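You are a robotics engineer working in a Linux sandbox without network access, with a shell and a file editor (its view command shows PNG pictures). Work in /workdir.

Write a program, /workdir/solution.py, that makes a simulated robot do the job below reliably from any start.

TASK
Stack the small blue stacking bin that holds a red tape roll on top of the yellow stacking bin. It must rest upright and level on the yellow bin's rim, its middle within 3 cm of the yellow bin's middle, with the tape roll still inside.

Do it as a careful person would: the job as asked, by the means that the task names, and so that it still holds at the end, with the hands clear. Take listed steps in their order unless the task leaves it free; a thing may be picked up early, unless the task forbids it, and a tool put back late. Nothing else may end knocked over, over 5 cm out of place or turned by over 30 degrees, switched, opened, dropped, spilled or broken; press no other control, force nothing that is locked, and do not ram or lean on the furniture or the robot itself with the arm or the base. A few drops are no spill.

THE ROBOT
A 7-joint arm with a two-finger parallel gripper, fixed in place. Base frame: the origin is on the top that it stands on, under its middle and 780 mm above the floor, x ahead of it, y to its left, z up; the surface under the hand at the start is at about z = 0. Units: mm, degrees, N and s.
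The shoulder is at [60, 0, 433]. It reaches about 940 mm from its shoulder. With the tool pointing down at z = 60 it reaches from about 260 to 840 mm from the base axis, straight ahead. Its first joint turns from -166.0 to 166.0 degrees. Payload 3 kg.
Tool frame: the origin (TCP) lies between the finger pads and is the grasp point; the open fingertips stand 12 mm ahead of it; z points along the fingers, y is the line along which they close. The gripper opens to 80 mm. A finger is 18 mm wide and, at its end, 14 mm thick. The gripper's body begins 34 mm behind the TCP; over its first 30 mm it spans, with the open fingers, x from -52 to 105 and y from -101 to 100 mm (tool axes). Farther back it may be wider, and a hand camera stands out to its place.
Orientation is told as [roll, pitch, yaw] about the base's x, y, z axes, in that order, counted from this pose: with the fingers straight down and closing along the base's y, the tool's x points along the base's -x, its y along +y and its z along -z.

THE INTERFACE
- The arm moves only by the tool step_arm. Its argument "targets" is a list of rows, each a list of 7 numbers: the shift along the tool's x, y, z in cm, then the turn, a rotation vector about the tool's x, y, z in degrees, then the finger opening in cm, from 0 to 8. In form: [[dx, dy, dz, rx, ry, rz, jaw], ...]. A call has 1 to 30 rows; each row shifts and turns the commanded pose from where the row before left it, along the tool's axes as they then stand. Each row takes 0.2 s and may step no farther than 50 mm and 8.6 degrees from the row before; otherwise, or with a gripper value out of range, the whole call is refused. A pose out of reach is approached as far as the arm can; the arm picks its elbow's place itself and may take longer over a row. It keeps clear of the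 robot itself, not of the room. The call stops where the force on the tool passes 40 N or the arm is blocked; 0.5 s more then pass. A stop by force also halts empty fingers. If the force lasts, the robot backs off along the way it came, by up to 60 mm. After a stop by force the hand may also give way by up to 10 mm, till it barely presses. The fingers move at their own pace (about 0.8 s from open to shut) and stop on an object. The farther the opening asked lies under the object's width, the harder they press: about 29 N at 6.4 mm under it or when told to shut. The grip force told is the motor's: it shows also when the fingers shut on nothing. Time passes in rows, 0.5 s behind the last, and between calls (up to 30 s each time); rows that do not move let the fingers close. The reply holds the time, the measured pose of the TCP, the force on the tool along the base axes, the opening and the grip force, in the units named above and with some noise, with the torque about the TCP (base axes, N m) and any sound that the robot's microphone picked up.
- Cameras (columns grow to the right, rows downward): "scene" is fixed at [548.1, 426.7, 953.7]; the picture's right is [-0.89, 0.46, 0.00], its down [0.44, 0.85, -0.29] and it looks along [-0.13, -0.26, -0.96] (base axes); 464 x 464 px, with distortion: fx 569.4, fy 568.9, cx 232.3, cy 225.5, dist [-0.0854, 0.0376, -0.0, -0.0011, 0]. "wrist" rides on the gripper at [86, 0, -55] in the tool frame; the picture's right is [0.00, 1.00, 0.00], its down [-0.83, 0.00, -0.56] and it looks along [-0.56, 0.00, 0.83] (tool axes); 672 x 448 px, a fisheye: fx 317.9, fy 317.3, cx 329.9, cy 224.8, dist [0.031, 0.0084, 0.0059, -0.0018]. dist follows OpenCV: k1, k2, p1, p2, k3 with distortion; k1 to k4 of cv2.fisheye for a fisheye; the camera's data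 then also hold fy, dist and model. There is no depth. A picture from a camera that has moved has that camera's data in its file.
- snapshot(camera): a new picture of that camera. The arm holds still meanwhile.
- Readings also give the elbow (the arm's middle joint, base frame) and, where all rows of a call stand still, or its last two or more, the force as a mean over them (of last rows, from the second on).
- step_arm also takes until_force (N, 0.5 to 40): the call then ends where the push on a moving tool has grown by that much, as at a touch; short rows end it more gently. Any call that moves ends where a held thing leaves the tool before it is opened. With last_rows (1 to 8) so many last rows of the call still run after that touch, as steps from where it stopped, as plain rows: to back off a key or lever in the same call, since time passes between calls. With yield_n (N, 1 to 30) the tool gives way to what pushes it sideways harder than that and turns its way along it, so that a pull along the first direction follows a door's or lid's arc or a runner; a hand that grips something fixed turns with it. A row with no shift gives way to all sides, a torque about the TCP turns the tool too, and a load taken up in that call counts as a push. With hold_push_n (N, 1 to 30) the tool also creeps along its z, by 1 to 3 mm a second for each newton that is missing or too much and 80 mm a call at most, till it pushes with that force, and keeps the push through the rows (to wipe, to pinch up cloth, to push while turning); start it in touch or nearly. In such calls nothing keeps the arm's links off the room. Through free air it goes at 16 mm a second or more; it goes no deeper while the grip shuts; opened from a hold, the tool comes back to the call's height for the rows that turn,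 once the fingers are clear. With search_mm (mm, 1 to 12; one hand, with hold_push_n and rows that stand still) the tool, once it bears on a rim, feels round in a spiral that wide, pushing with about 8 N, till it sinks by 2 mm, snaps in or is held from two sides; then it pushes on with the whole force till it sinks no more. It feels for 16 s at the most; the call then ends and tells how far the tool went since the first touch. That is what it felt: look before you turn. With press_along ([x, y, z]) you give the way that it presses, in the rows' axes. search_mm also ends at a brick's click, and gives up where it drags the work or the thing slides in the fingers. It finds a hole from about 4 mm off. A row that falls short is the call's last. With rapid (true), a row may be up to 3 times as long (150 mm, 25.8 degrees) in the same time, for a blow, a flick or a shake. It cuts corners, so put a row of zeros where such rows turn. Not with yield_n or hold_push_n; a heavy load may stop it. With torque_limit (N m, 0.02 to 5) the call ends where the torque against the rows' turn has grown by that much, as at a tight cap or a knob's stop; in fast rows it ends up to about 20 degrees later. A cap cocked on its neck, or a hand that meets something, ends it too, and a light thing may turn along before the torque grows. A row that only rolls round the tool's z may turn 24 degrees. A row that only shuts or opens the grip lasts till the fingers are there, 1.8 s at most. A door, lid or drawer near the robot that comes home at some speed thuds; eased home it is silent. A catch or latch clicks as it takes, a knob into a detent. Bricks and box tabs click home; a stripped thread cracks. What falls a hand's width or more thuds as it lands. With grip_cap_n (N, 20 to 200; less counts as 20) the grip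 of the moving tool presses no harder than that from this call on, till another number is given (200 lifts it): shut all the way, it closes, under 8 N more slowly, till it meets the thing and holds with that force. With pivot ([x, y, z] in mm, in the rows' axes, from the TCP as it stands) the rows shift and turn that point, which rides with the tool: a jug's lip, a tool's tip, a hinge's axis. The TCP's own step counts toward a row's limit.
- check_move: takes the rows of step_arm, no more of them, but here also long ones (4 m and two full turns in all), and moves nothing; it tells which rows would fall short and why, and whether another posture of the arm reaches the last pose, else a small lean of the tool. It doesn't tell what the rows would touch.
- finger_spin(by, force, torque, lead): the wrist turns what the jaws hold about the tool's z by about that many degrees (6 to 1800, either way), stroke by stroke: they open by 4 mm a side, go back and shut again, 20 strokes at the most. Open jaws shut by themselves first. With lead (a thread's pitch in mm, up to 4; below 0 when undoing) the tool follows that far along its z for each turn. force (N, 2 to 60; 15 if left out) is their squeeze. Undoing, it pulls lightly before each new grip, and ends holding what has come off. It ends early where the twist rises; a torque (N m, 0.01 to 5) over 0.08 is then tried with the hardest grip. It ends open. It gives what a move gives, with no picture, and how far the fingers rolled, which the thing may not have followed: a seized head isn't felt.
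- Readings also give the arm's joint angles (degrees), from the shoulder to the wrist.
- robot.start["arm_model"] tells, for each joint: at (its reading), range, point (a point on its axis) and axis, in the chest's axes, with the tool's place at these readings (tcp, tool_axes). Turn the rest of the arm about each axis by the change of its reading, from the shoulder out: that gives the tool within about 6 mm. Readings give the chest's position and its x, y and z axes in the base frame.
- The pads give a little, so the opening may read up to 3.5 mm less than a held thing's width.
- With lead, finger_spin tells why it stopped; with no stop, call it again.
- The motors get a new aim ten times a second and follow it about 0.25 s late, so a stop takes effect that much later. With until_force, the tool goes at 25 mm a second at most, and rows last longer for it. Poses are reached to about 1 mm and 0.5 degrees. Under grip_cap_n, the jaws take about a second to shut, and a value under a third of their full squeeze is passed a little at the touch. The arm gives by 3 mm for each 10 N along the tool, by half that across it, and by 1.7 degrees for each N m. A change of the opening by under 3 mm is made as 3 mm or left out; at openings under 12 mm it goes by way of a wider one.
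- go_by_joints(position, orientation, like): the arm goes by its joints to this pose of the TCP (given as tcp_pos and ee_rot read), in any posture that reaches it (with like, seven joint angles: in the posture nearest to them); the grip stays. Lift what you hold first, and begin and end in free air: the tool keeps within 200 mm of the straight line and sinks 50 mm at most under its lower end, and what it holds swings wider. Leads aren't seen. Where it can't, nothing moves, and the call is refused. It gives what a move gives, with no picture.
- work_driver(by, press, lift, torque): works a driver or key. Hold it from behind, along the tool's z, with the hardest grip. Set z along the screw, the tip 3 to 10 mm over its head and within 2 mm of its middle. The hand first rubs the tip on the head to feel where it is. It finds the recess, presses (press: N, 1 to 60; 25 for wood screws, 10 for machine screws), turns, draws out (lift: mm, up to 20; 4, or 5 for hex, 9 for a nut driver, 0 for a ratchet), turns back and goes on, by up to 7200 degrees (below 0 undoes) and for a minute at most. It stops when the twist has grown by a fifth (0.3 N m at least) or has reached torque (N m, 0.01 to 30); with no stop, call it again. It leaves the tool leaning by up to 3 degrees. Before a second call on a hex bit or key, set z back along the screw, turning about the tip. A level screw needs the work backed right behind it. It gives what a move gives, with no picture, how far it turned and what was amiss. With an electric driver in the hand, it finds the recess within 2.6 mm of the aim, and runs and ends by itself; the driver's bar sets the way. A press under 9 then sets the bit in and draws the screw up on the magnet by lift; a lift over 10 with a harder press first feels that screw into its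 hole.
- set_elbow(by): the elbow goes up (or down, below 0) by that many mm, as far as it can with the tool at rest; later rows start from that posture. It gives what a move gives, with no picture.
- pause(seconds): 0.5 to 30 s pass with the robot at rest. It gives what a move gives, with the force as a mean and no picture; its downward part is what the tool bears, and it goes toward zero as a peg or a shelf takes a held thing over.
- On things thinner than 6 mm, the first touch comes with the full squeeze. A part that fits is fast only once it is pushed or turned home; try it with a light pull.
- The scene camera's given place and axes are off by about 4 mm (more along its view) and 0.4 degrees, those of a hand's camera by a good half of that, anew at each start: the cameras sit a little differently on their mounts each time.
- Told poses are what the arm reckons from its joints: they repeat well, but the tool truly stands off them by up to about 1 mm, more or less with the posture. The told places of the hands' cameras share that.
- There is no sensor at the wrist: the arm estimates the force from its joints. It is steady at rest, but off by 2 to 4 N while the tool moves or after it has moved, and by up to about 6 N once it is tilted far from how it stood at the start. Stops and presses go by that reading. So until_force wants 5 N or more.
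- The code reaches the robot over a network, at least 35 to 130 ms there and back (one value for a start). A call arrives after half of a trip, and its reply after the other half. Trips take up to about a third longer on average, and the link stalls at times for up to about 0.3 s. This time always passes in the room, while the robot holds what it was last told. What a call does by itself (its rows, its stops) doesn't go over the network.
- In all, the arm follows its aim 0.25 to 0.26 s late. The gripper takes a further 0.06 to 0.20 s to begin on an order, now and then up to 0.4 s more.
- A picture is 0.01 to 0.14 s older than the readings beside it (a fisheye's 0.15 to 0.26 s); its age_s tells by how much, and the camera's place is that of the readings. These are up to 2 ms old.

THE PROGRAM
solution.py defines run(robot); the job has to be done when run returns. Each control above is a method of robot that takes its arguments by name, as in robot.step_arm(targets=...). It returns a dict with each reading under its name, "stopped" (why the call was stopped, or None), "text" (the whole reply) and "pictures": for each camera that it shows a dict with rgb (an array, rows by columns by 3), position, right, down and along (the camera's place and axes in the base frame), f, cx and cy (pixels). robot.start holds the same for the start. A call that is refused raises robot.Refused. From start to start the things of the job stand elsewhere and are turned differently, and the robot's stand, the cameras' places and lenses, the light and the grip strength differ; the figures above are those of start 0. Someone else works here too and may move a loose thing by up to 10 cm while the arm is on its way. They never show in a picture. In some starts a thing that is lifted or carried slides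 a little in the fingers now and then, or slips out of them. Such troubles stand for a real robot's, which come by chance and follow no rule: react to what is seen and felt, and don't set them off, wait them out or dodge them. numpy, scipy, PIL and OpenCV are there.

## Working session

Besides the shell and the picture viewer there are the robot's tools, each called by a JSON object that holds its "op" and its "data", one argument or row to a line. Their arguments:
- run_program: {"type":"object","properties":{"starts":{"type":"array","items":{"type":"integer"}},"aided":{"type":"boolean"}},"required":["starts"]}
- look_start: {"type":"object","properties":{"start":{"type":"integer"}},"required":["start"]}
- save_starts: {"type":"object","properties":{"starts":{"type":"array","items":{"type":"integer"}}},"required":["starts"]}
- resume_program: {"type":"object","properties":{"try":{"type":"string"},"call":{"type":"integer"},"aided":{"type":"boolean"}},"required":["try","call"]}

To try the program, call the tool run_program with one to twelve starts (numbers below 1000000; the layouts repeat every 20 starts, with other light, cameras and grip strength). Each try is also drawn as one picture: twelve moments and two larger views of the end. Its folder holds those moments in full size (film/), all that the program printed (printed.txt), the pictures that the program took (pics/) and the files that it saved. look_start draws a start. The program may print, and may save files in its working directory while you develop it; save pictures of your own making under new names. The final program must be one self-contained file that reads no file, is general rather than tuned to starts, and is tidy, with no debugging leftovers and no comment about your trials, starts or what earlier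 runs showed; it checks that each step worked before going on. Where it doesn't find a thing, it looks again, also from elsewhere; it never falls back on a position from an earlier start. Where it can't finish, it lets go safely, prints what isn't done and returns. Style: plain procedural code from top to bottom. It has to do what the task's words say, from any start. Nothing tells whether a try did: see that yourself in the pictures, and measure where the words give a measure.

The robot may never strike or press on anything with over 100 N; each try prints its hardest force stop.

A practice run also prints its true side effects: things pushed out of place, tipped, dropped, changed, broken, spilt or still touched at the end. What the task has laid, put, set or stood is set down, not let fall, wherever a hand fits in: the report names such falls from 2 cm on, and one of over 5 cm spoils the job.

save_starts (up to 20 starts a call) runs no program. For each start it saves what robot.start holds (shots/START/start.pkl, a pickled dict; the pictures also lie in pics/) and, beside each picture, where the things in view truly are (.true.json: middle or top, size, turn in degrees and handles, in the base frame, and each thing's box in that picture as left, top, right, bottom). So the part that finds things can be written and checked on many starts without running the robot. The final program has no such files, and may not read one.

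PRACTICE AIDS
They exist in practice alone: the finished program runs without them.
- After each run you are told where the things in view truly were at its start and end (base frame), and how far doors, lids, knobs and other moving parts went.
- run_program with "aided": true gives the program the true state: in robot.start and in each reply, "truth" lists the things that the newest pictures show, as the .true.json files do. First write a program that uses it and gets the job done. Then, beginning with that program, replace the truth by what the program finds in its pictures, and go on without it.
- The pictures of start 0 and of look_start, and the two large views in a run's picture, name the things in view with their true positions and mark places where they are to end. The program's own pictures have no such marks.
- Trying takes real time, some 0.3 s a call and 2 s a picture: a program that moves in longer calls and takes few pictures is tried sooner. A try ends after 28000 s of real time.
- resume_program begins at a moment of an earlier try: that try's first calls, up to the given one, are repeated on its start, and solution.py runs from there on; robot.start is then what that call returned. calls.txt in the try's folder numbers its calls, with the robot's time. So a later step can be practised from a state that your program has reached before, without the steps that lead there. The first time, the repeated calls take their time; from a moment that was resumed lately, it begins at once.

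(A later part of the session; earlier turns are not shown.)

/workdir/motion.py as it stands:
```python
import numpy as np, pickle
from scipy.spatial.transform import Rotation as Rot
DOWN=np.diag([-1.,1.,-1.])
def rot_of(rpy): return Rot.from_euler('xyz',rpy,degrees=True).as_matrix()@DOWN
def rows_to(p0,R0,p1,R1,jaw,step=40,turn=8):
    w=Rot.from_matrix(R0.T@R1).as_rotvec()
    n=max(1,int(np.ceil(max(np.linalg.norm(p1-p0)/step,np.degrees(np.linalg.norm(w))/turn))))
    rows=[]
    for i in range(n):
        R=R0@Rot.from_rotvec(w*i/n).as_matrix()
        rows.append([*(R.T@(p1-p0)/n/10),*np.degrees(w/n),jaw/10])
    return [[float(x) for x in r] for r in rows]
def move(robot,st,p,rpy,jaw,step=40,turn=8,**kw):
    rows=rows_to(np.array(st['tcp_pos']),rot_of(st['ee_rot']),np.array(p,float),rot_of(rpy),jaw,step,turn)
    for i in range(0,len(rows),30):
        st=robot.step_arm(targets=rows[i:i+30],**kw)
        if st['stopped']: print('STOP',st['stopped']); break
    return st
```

View /workdir/pics/e1.png

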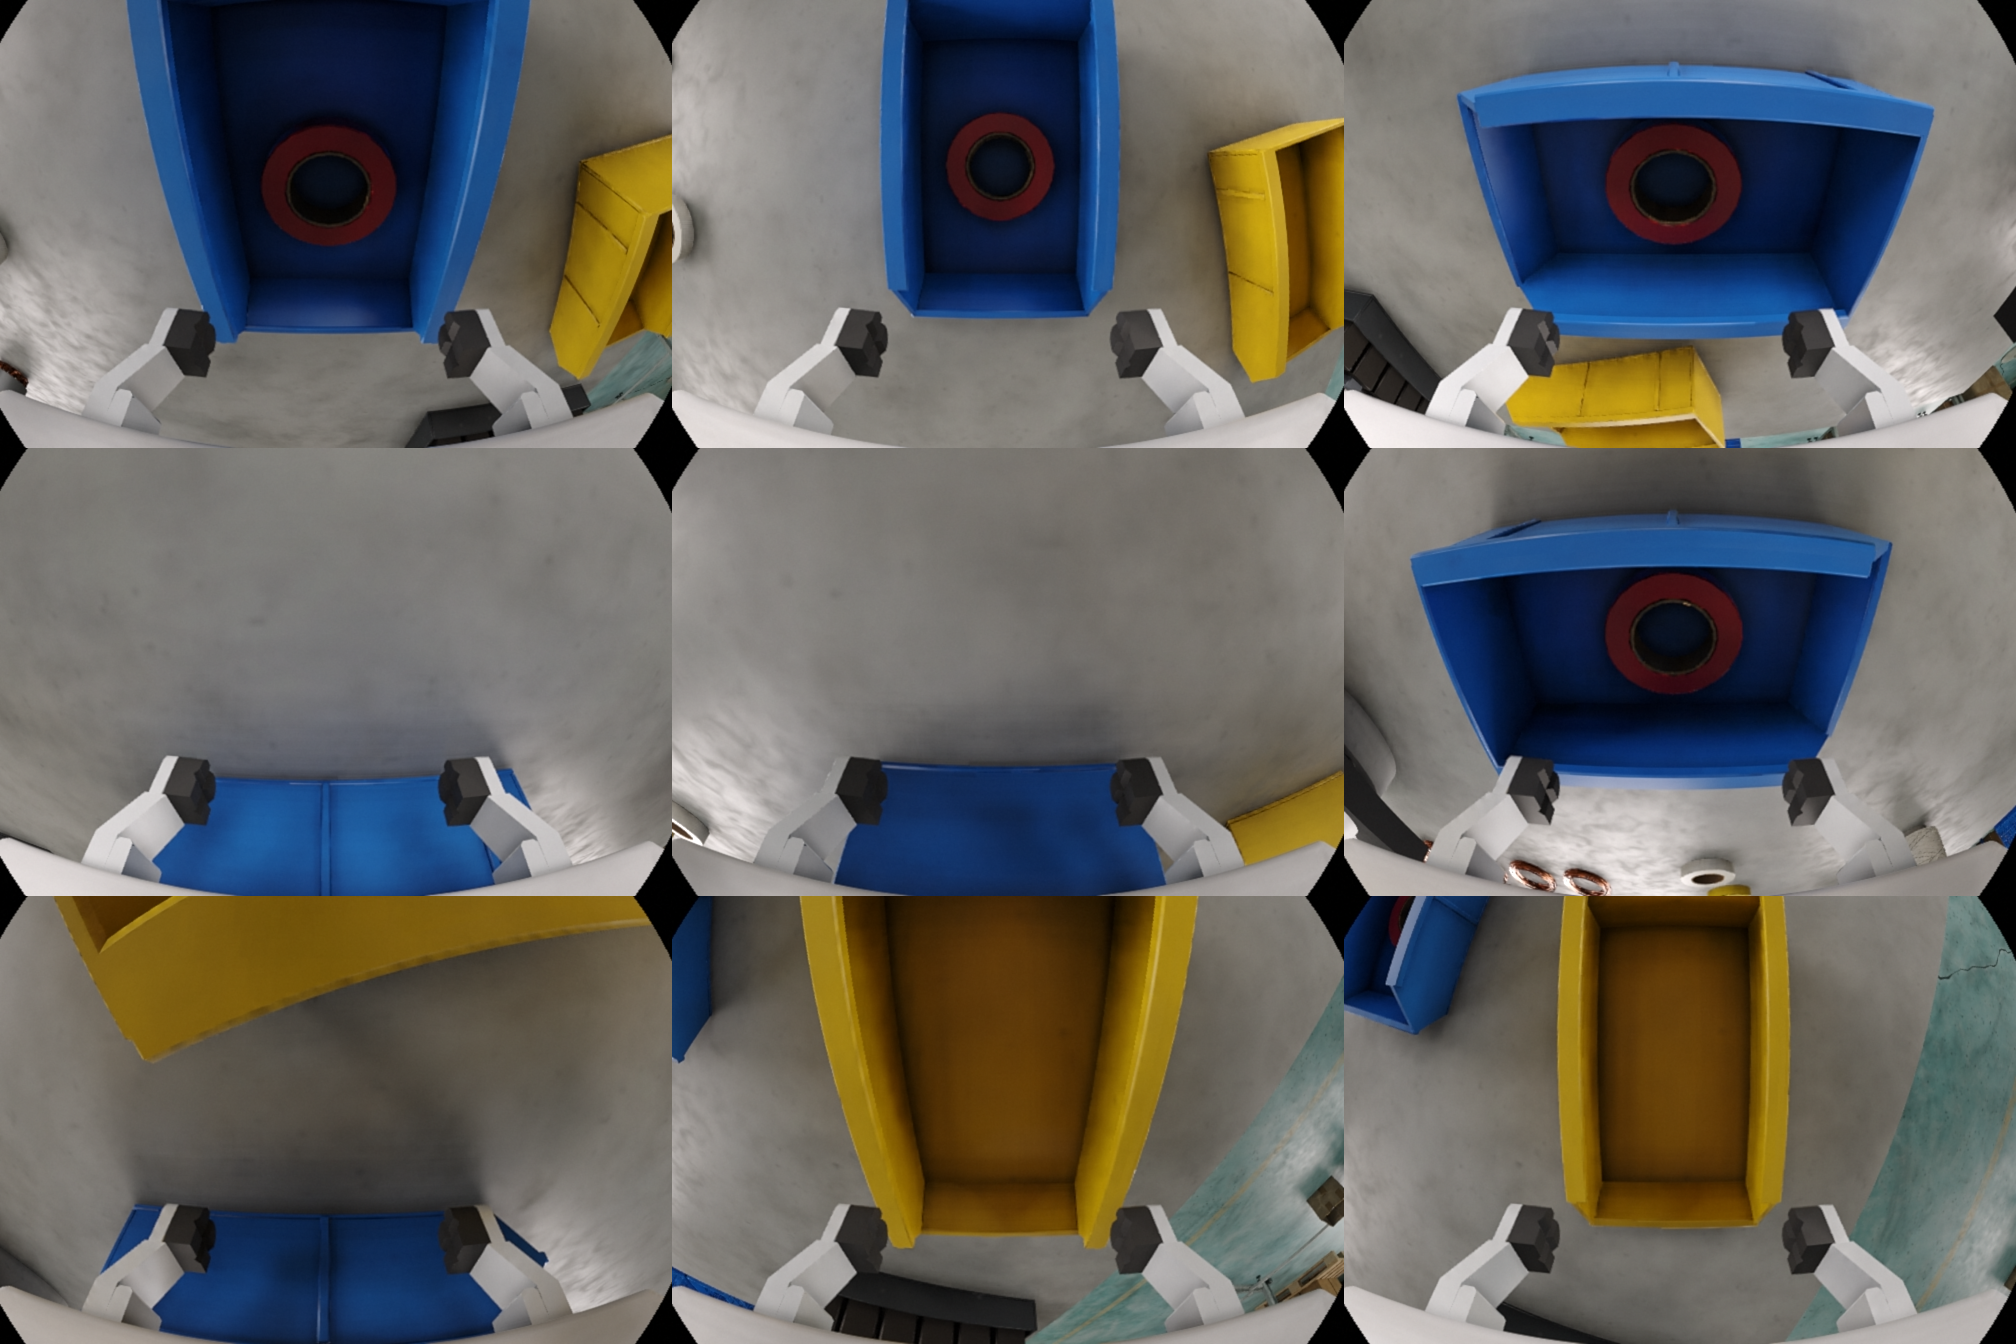

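View /workdir/pics/e2.png

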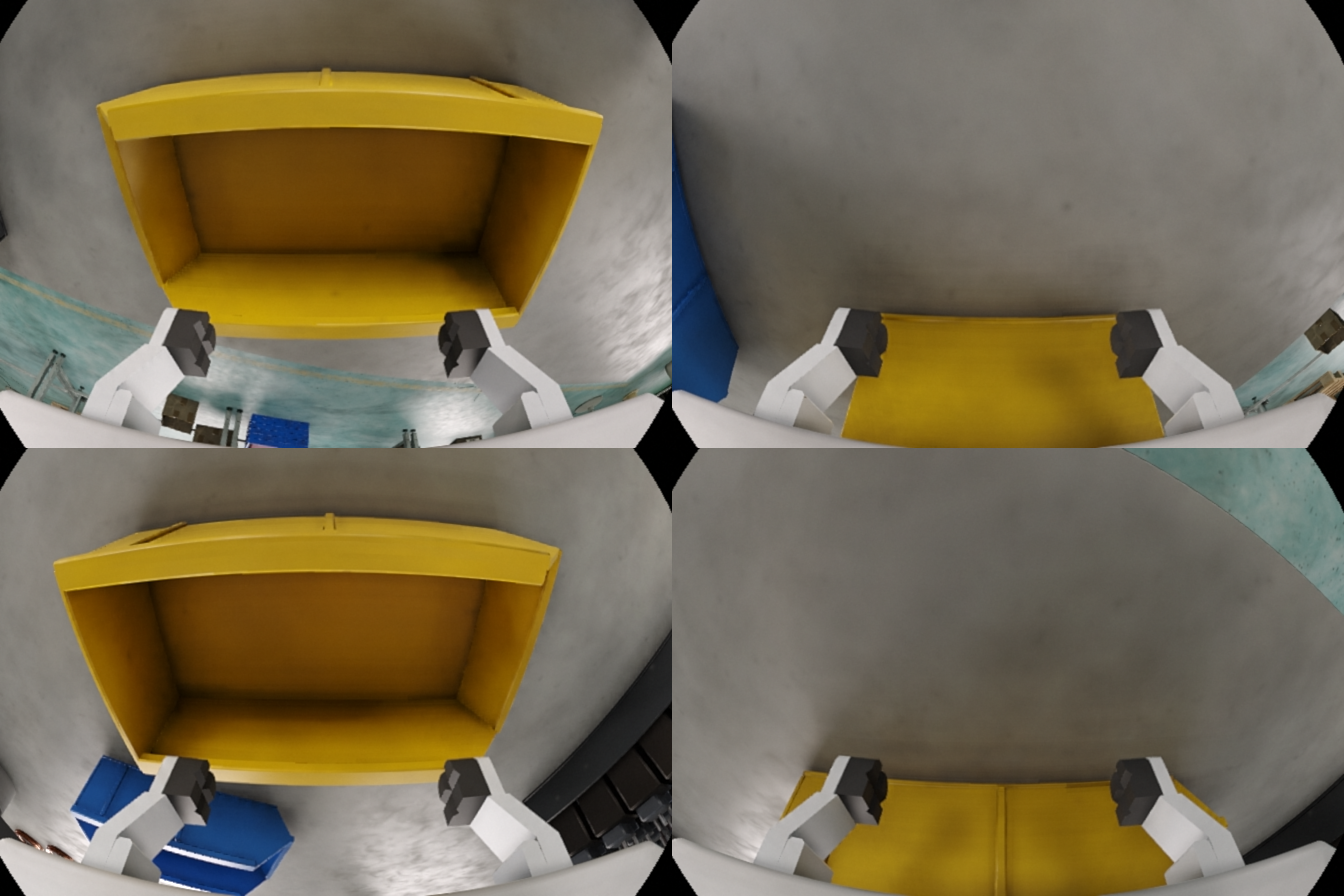

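View /workdir/runs/002_start2/film.png

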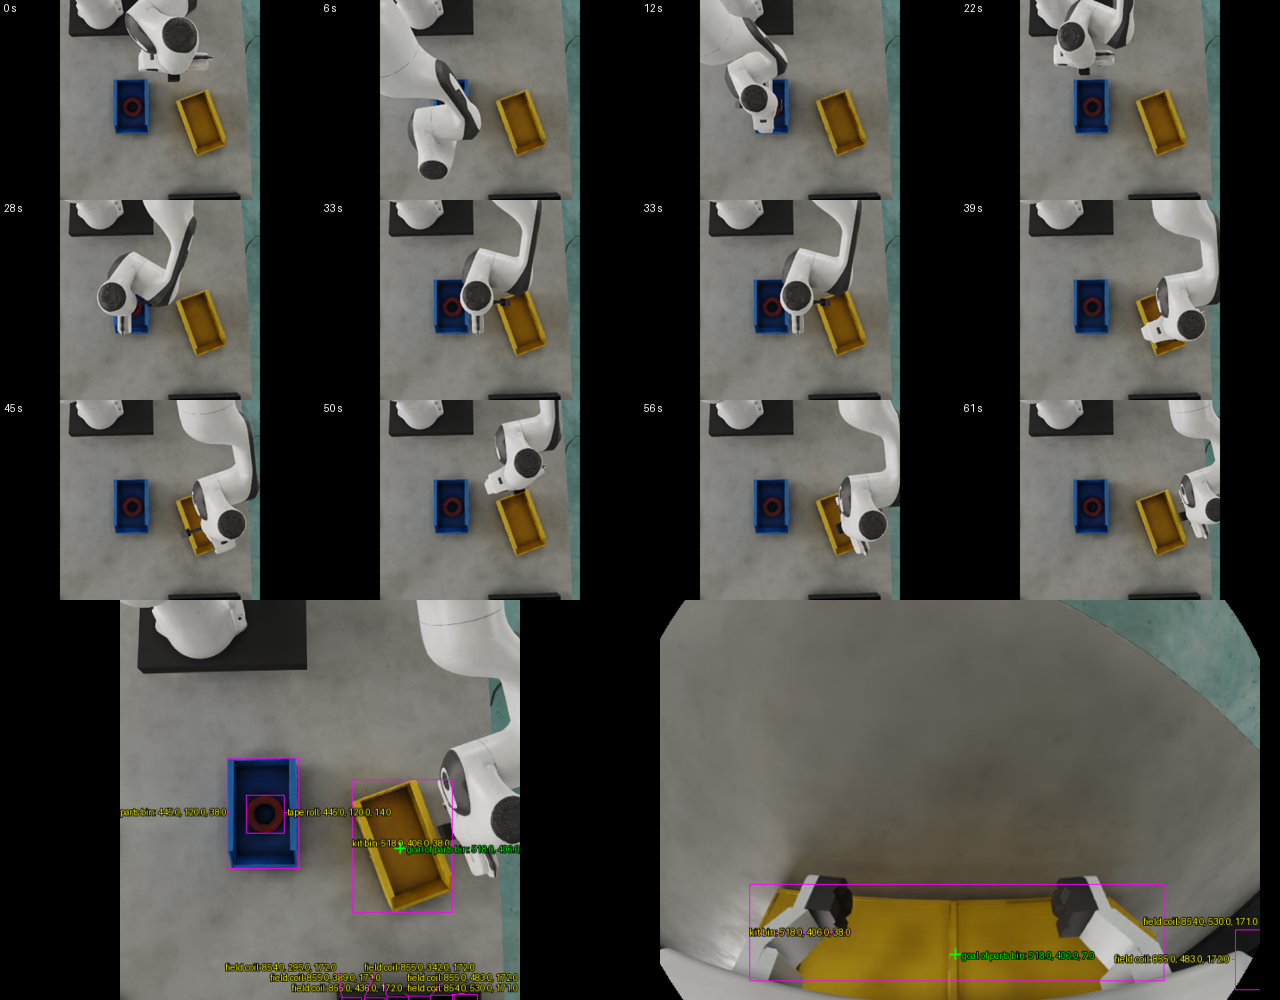

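```bash
cd /workdir; cat > cam.py <<'E'
import numpy as np, cv2
def project(pic,P):
    P=np.asarray(P,float)
    d=P-np.asarray(pic['position'])
    x=d@np.asarray(pic['right']); y=d@np.asarray(pic['down']); z=d@np.asarray(pic['along'])
    k=pic['dist']
    if pic['model']=='fisheye':
        r=np.hypot(x,y); th=np.arctan2(r,z); t2=th*th
        s=th*(1+t2*(k[0]+t2*(k[1]+t2*(k[2]+t2*k[3]))))/np.maximum(r,1e-9)
        u,v=x*s,y*s
    else:
        x=x/z;y=y/z;r2=x*x+y*y
        s=1+r2*(k[0]+r2*(k[1]+r2*k[4]))
        u=x*s+2*k[2]*x*y+k[3]*(r2+2*x*x); v=y*s+k[2]*(r2+2*y*y)+2*k[3]*x*y
    return np.stack([pic['f']*u+pic['cx'],pic['fy']*v+pic['cy']],-1)
def rays(pic,uv):
    uv=np.asarray(uv,float).reshape(-1,1,2)
    K=np.array([[pic['f'],0,pic['cx']],[0,pic['fy'],pic['cy']],[0,0,1]])
    if pic['model']=='fisheye': n=cv2.fisheye.undistortPoints(uv,K,np.array(pic['dist'],float))
    else: n=cv2.undistortPoints(uv,K,np.array(pic['dist'],float))
    n=n.reshape(-1,2)
    d=n[:,:1]*pic['right']+n[:,1:]*pic['down']+pic['along']
    return d/np.linalg.norm(d,axis=1,keepdims=True)
def Rz(a):
    a=np.radians(a);c,s=np.cos(a),np.sin(a);return np.array([[c,-s,0],[s,c,0],[0,0,1]])
def rect(pic,o,a,b,ra,rb,s=4,grid=10,gain=1.5):
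    A,B=np.meshgrid(np.arange(ra[0],ra[1],1/s),np.arange(rb[0],rb[1],1/s))
    P=o+A[...,None]*a+B[...,None]*b
    uv=project(pic,P).astype(np.float32)
    im=cv2.remap(pic['rgb'][...,::-1].copy(),uv[...,0],uv[...,1],cv2.INTER_CUBIC)
    im=(255*(im/255.)**(1/gain)).astype(np.uint8)
    ov=im.copy()
    if grid:
      for t in range(int(np.ceil(ra[0]/grid))*grid,ra[1],grid):
        x=int((t-ra[0])*s); cv2.line(ov,(x,0),(x,9999),(255,255,255),1)
        if t%20==0: cv2.putText(im,str(t),(x-10,12),0,.4,(0,0,255),1);cv2.putText(ov,str(t),(x-10,12),0,.4,(0,0,255),1)
      for t in range(int(np.ceil(rb[0]/grid))*grid,rb[1],grid):
        y=int((t-rb[0])*s); cv2.line(ov,(0,y),(9999,y),(255,255,255),1)
        if t%20==0: cv2.putText(im,str(t),(0,y+4),0,.4,(0,0,255),1);cv2.putText(ov,str(t),(0,y+4),0,.4,(0,0,255),1)
    return cv2.addWeighted(im,.8,ov,.2,0)
E
cat > r1.py <<'E'
from cam import *; import pickle
S=[s['pictures']['wrist'] for s in pickle.load(open('runs/002_start2/explore.pkl','rb'))]
def top(i,c,yaw,z):
    R=Rz(yaw); return rect(S[i],np.array([*c,z]),R[:,1],R[:,0],(-135,135),(-85,85),s=3.5)
b=((445,120),90); y=((518,406),109)
cv2.imwrite('pics/r1.png',np.vstack([np.hstack([top(1,*b,75),top(2,*b,75)]),np.hstack([top(5,*b,75),top(1,*b,4)])]))
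cv2.imwrite('pics/r2.png',np.vstack([np.hstack([top(8,*y,75),top(9,*y,75)]),np.hstack([top(11,*y,75),top(8,*y,4)])]))
for s in S: print(s['position'],s['age_s'])
E
python3 r1.py
```

```text
[359.4 119.9 185.1] 0.199
[450.6 120.6 254.7] 0.226
[445.4  34.1 184.9] 0.217
[444.5 -86.2 105.1] 0.226
[209.5 119.5 103.1] 0.201
[443.6 205.1 184.7] 0.195
[446.2 315.1 104.6] 0.211
[436.2 379.  183.7] 0.219
[522.7 407.5 255.4] 0.212
[545.4 324.7 184.3] 0.226
[286.7 325.  104.2] 0.202
[489.5 486.2 184.9] 0.222
[450.6 600.9 105.3] 0.214
```

View /workdir/pics/r1.png

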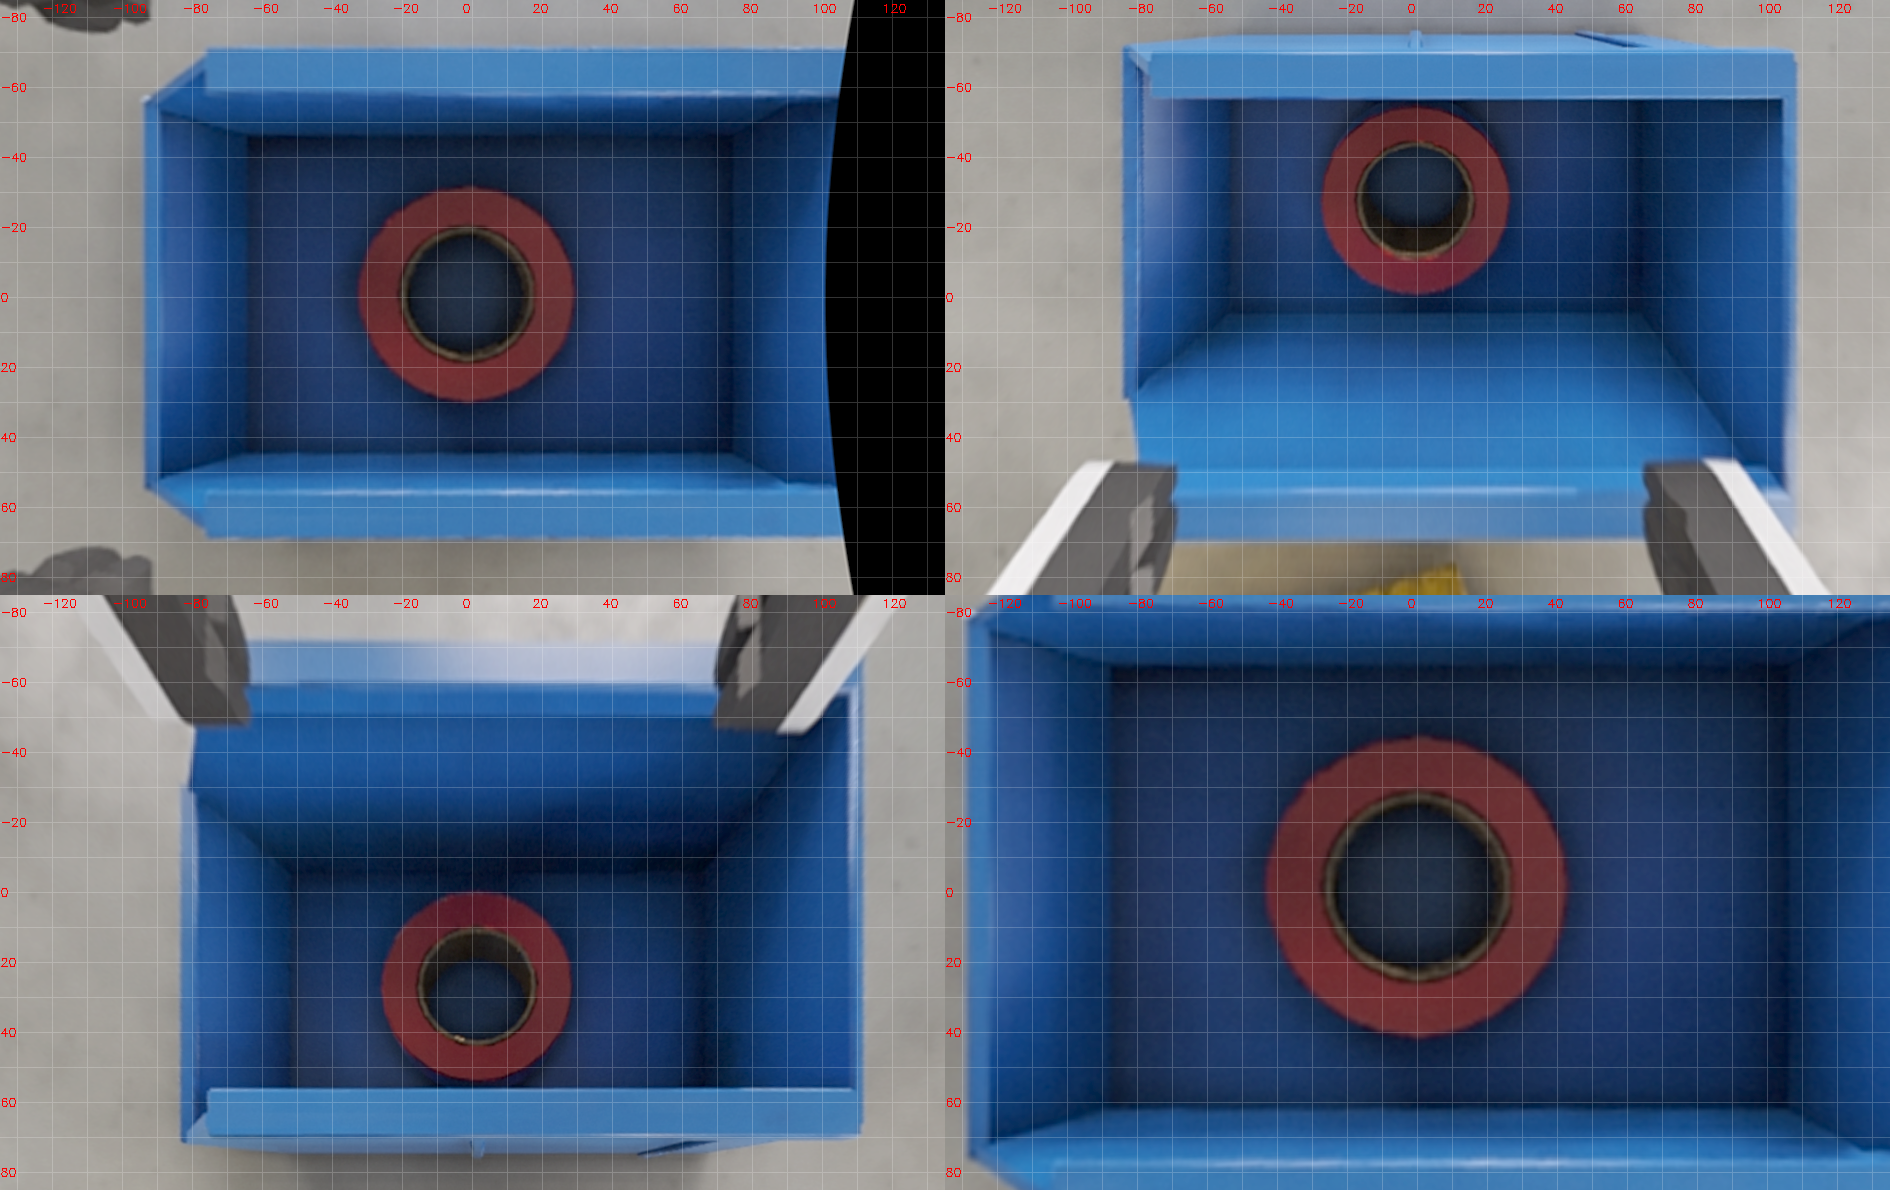

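View /workdir/pics/r2.png

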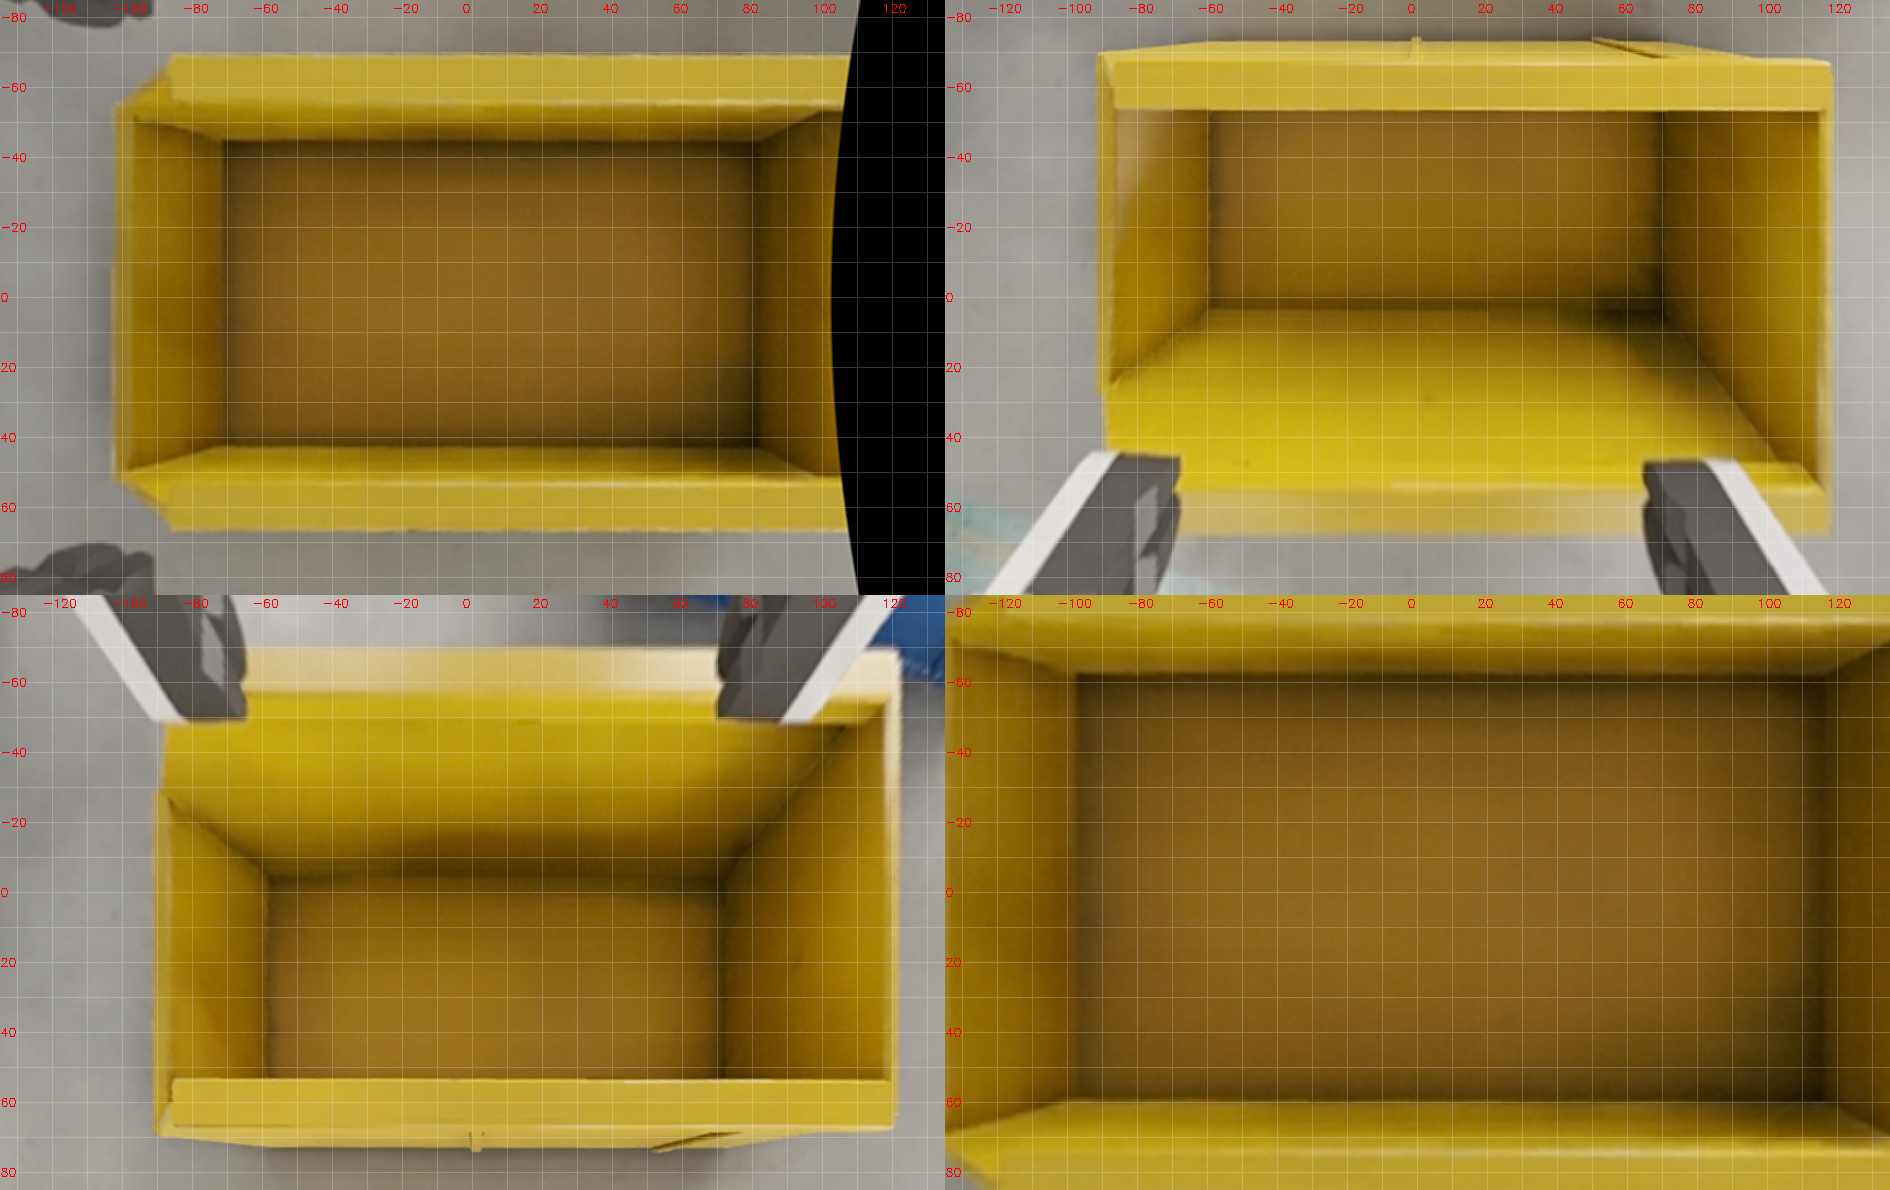

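```bash
cd /workdir; cat motion.py > solution.py; cat >> solution.py <<'E'
def run(robot):
    st=robot.start
    shots=[]
    def truth(tag):
        s=robot.snapshot(camera='wrist'); shots.append(s)
        T={t['name']:t for t in s['truth']}
        b=T.get('parts bin')
        print(tag,'tcp',s['tcp_pos'],'F',s['contact_force'],'T',s['torque'],'w',s['grip_width'],s['grasp_force'],b and (b['centre'],b['yaw'],b['tilt'],b['foot_top_z']),T.get('tape roll',{}).get('centre'))
        return b
    b={t['name']:t for t in st['truth']}['parts bin']
    for lx,ly,z,dyaw in [(64,0,50,0),(64,16,50,0),(64,16,60,0),(64,16,70,0),(0,108,52,90),(0,108,62,90)]:
        a=np.radians(b['yaw']); 
        p=np.array(b['centre'][:2])+np.array([[np.cos(a),-np.sin(a)],[np.sin(a),np.cos(a)]])@[lx,ly]
        rpy=[0,0,b['yaw']-90+dyaw]
        print('---',lx,ly,z)
        st=move(robot,st,[*p,130],rpy,40)
        st=move(robot,st,[*p,z],rpy,40,step=20)
        st=robot.step_arm(targets=[[0,0,0,0,0,0,0]])
        st=robot.pause(seconds=0.6)
        truth('shut')
        st=move(robot,st,[*p,z+50],rpy,0,step=10)
        st=robot.pause(seconds=1.5)
        truth('lifted')
        st=robot.pause(seconds=5)
        print(st['contact_force'],st['torque'])
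        st=move(robot,st,[*p,z],rpy,0,step=10)
        st=robot.step_arm(targets=[[0,0,0,0,0,0,4]])
        st=move(robot,st,[*p,130],rpy,40)
        b=truth('free') or b
    pickle.dump(shots,open('explore.pkl','wb'))
E
```

```text
(no output)
```

{"op": "run_program", "data": {
  "starts": [2],
  "aided": true
}}

```text
start 2: the program crashed; ended at 6 s after 5 calls; force stops 0; side effects: parts bin is still touched; picture: runs/003_start2/film.png
truly, at the start (base frame, mm): parts bin middle [445.0, 120.0, 38.0], turned 90.0 degrees; kit bin middle [518.0, 406.0, 38.0], turned 109.0 degrees; tape roll middle [445.0, 120.0, 14.0], turned 90.0 degrees
truly, at the end (base frame, mm): parts bin middle [445.0, 119.0, 38.0], turned 90.0 degrees; kit bin middle [518.0, 406.0, 38.0], turned 109.0 degrees; tape roll middle [445.0, 119.0, 14.0], turned 90.0 degrees; field coil middle [854.0, 295.0, 172.0], turned 89.0 degrees; field coil middle [855.0, 342.0, 172.0], turned 89.0 degrees
--- 64 0 50
Traceback (most recent call last):
  File "solution.py", line 38, in run
    truth('shut')
    ~~~~~^^^^^^^^
  File "solution.py", line 26, in truth
    print(tag,'tcp',s['tcp_pos'],'F',s['contact_force'],'T',s['torque'],'w',s['grip_width'],s['grasp_force'],b and (b['centre'],b['yaw'],b['tilt'],b['foot_top_z']),T.get('tape roll',{}).get('centre'))
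                    ~^^^^^^^^^^^
KeyError: 'tcp_pos'
```

```bash
cd /workdir; python3 - <<'E'
import pickle
s=pickle.load(open('runs/002_start2/explore.pkl','rb'))[0]
print({k:v for k,v in s.items() if k not in('pictures','truth')})
s=open('solution.py').read()
s=s.replace("s=robot.snapshot(camera='wrist'); shots.append(s)","s=robot.snapshot(camera='wrist'); s={**st,**s}; shots.append(s)")
open('solution.py','w').write(s)
E
```

```text
{'stopped': None, 'text': 'taken', 'taken': ''}
```

{"op": "run_program", "data": {
  "starts": [2],
  "aided": true
}}

```text
start 2: the program ran to its end; ended at 113 s after 78 calls; force stops 1, the hardest at 40 N; side effects: none; picture: runs/004_start2/film.png
truly, at the start (base frame, mm): parts bin middle [445.0, 120.0, 38.0], turned 90.0 degrees; kit bin middle [518.0, 406.0, 38.0], turned 109.0 degrees; tape roll middle [445.0, 120.0, 14.0], turned 90.0 degrees
truly, at the end (base frame, mm): parts bin middle [446.0, 113.0, 38.0], turned 90.0 degrees; kit bin middle [518.0, 406.0, 38.0], turned 109.0 degrees; tape roll middle [446.0, 111.0, 14.0], turned 90.0 degrees
.3 ([447.0, 118.0, 88.0], 90.0, 0, [50.0, 126.0]) [447.0, 119.0, 64.0]
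[0.6, 0.8, -2.5] [0.17, -0.14, 0.14]
free tcp [429.1, 182.8, 129.1] F [1.0, 2.2, -0.1] T [-0.02, -0.01, 0.16] w 39.9 0.1 ([446.0, 117.0, 38.0], 90.0, 0, [0.0, 75.0]) [446.0, 117.0, 14.0]
--- 64 16 60
shut tcp [430.1, 180.2, 60.1] F [-0.4, 0.6, 2.2] T [-0.05, -0.4, 0.12] w 3.8 21.4 ([446.0, 115.0, 38.0], 90.0, 0, [0.0, 75.0]) [446.0, 115.0, 14.0]
lifted tcp [429.8, 181.6, 110.2] F [1.4, 0.7, -2.5] T [0.15, 0.04, 0.22] w 3.8 21.2 ([446.0, 116.0, 88.0], 90.0, 1, [49.0, 127.0]) [446.0, 116.0, 64.0]
[1.6, 0.6, -2.6] [0.17, 0.05, 0.2]
free tcp [429.8, 181.3, 129.6] F [1.3, 1.3, -1.5] T [-0.01, 0.2, 0.05] w 39.9 0.1 ([446.0, 116.0, 38.0], 90.0, 0, [0.0, 75.0]) [446.0, 116.0, 14.0]
--- 64 16 70
shut tcp [430.5, 179.9, 70.3] F [2.1, 2.0, 1.2] T [-0.05, 0.39, 0.07] w 13.6 21.0 ([446.0, 116.0, 38.0], 90.0, 0, [0.0, 75.0]) [446.0, 116.0, 14.0]
STOP stopped in row 5: the held thing left the tool; the commanded pose is now the measured one
lifted tcp [429.8, 179.1, 115.2] F [0.6, 1.0, -1.0] T [-0.13, 0.06, 0.02] w 0.0 16.7 ([445.0, 115.0, 38.0], 90.0, 0, [0.0, 75.0]) [446.0, 112.0, 14.0]
[0.7, 1.0, -1.1] [-0.14, 0.05, 0.0]
STOP stopped in row 5: the force on the tool passed its limit at 40 N (the readings are from after the stop); the commanded pose is now the measured one
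free tcp [429.5, 180.2, 129.6] F [2.0, -0.2, -0.2] T [-0.02, 0.02, 0.12] w 39.9 0.1 ([445.0, 114.0, 38.0], 90.0, 0, [0.0, 75.0]) [445.0, 112.0, 14.0]
--- 0 108 52
shut tcp [337.4, 114.6, 51.4] F [2.4, 0.8, -0.3] T [-0.15, -0.05, 0.2] w 3.8 21.1 ([445.0, 113.0, 38.0], 90.0, 0, [0.0, 75.0]) [445.0, 111.0, 14.0]
lifted tcp [336.2, 113.7, 101.2] F [1.1, 1.2, -3.1] T [-0.15, 0.16, 0.13] w 3.8 21.5 ([444.0, 113.0, 86.0], 90.0, 1, [46.0, 125.0]) [444.0, 110.0, 62.0]
[1.2, 1.1, -3.1] [-0.14, 0.2, 0.13]
free tcp [337.3, 113.4, 130.3] F [1.0, 0.7, 1.3] T [-0.06, -0.01, 0.05] w 39.9 0.1 ([445.0, 114.0, 38.0], 90.0, 0, [0.0, 75.0]) [445.0, 111.0, 14.0]
--- 0 108 62
shut tcp [336.9, 113.6, 62.0] F [-0.5, 0.7, 0.7] T [-0.06, 0.12, 0.07] w 3.8 21.0 ([445.0, 112.0, 38.0], 89.0, 0, [0.0, 75.0]) [445.0, 110.0, 14.0]
lifted tcp [337.3, 113.7, 111.5] F [1.5, 0.4, -3.4] T [-0.04, 0.22, 0.12] w 3.8 20.7 ([445.0, 114.0, 86.0], 90.0, 1, [47.0, 125.0]) [445.0, 112.0, 62.0]
[1.6, 0.3, -3.3] [-0.02, 0.26, 0.15]
free tcp [336.8, 113.7, 129.4] F [1.9, 1.5, -0.1] T [-0.09, 0.11, 0.17] w 39.9 0.2 ([446.0, 113.0, 38.0], 90.0, 0, [0.0, 75.0]) [446.0, 111.0, 14.0]
```

```bash
cd /workdir; head -14 runs/004_start2/printed.txt; head -20 runs/004_start2/calls.txt; python3 -c "
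import cv2,pickle,numpy as np
S=pickle.load(open('runs/004_start2/explore.pkl','rb'))
ims=[S[i]['pictures']['wrist']['rgb'][...,::-1] for i in (1,4,7,9,13,16)]
cv2.imwrite('pics/e1.png',np.vstack([np.hstack(ims[0:3]),np.hstack(ims[3:6])]))
"
```

```text
--- 64 0 50
shut tcp [444.7, 184.5, 50.6] F [0.4, 0.9, 0.8] T [0.04, -0.3, 0.2] w 3.8 21.3 ([445.0, 119.0, 38.0], 90.0, 0, [0.0, 75.0]) [445.0, 119.0, 14.0]
lifted tcp [444.9, 184.1, 100.3] F [2.2, -0.2, -1.4] T [0.32, 0.31, 0.14] w 3.8 20.9 ([445.0, 119.0, 87.0], 90.0, 0, [49.0, 125.0]) [445.0, 119.0, 63.0]
[2.3, 0.0, -1.1] [0.31, 0.31, 0.14]
free tcp [445.0, 183.7, 130.9] F [0.2, 1.1, -0.9] T [-0.13, -0.11, 0.06] w 39.9 0.1 ([445.0, 119.0, 38.0], 90.0, 0, [0.0, 75.0]) [445.0, 119.0, 14.0]
--- 64 16 50
shut tcp [428.0, 183.3, 49.6] F [0.8, 0.0, 2.2] T [-0.07, 0.24, 0.16] w 3.8 21.3 ([445.0, 118.0, 38.0], 90.0, 0, [0.0, 75.0]) [445.0, 118.0, 14.0]
lifted tcp [429.8, 183.9, 100.1] F [0.6, 0.8, -2.4] T [0.19, -0.15, 0.13] w 3.8 21.3 ([447.0, 118.0, 88.0], 90.0, 0, [50.0, 126.0]) [447.0, 119.0, 64.0]
[0.6, 0.8, -2.5] [0.17, -0.14, 0.14]
free tcp [429.1, 182.8, 129.1] F [1.0, 2.2, -0.1] T [-0.02, -0.01, 0.16] w 39.9 0.1 ([446.0, 117.0, 38.0], 90.0, 0, [0.0, 75.0]) [446.0, 117.0, 14.0]
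--- 64 16 60
shut tcp [430.1, 180.2, 60.1] F [-0.4, 0.6, 2.2] T [-0.05, -0.4, 0.12] w 3.8 21.4 ([446.0, 115.0, 38.0], 90.0, 0, [0.0, 75.0]) [446.0, 115.0, 14.0]
lifted tcp [429.8, 181.6, 110.2] F [1.4, 0.7, -2.5] T [0.15, 0.04, 0.22] w 3.8 21.2 ([446.0, 116.0, 88.0], 90.0, 1, [49.0, 127.0]) [446.0, 116.0, 64.0]
[1.6, 0.6, -2.6] [0.17, 0.05, 0.2]
1 1.8 s step_arm
2 3.2 s step_arm
3 4.4 s step_arm
4 5.5 s pause
5 5.6 s snapshot
6 7.2 s step_arm
7 9.3 s pause
8 9.4 s snapshot
9 15.0 s pause
10 16.8 s step_arm
11 18.0 s step_arm
12 19.2 s step_arm
13 19.3 s snapshot
14 20.1 s step_arm
15 21.5 s step_arm
16 22.7 s step_arm
17 23.9 s pause
18 23.9 s snapshot
19 25.8 s step_arm
20 27.8 s pause
```

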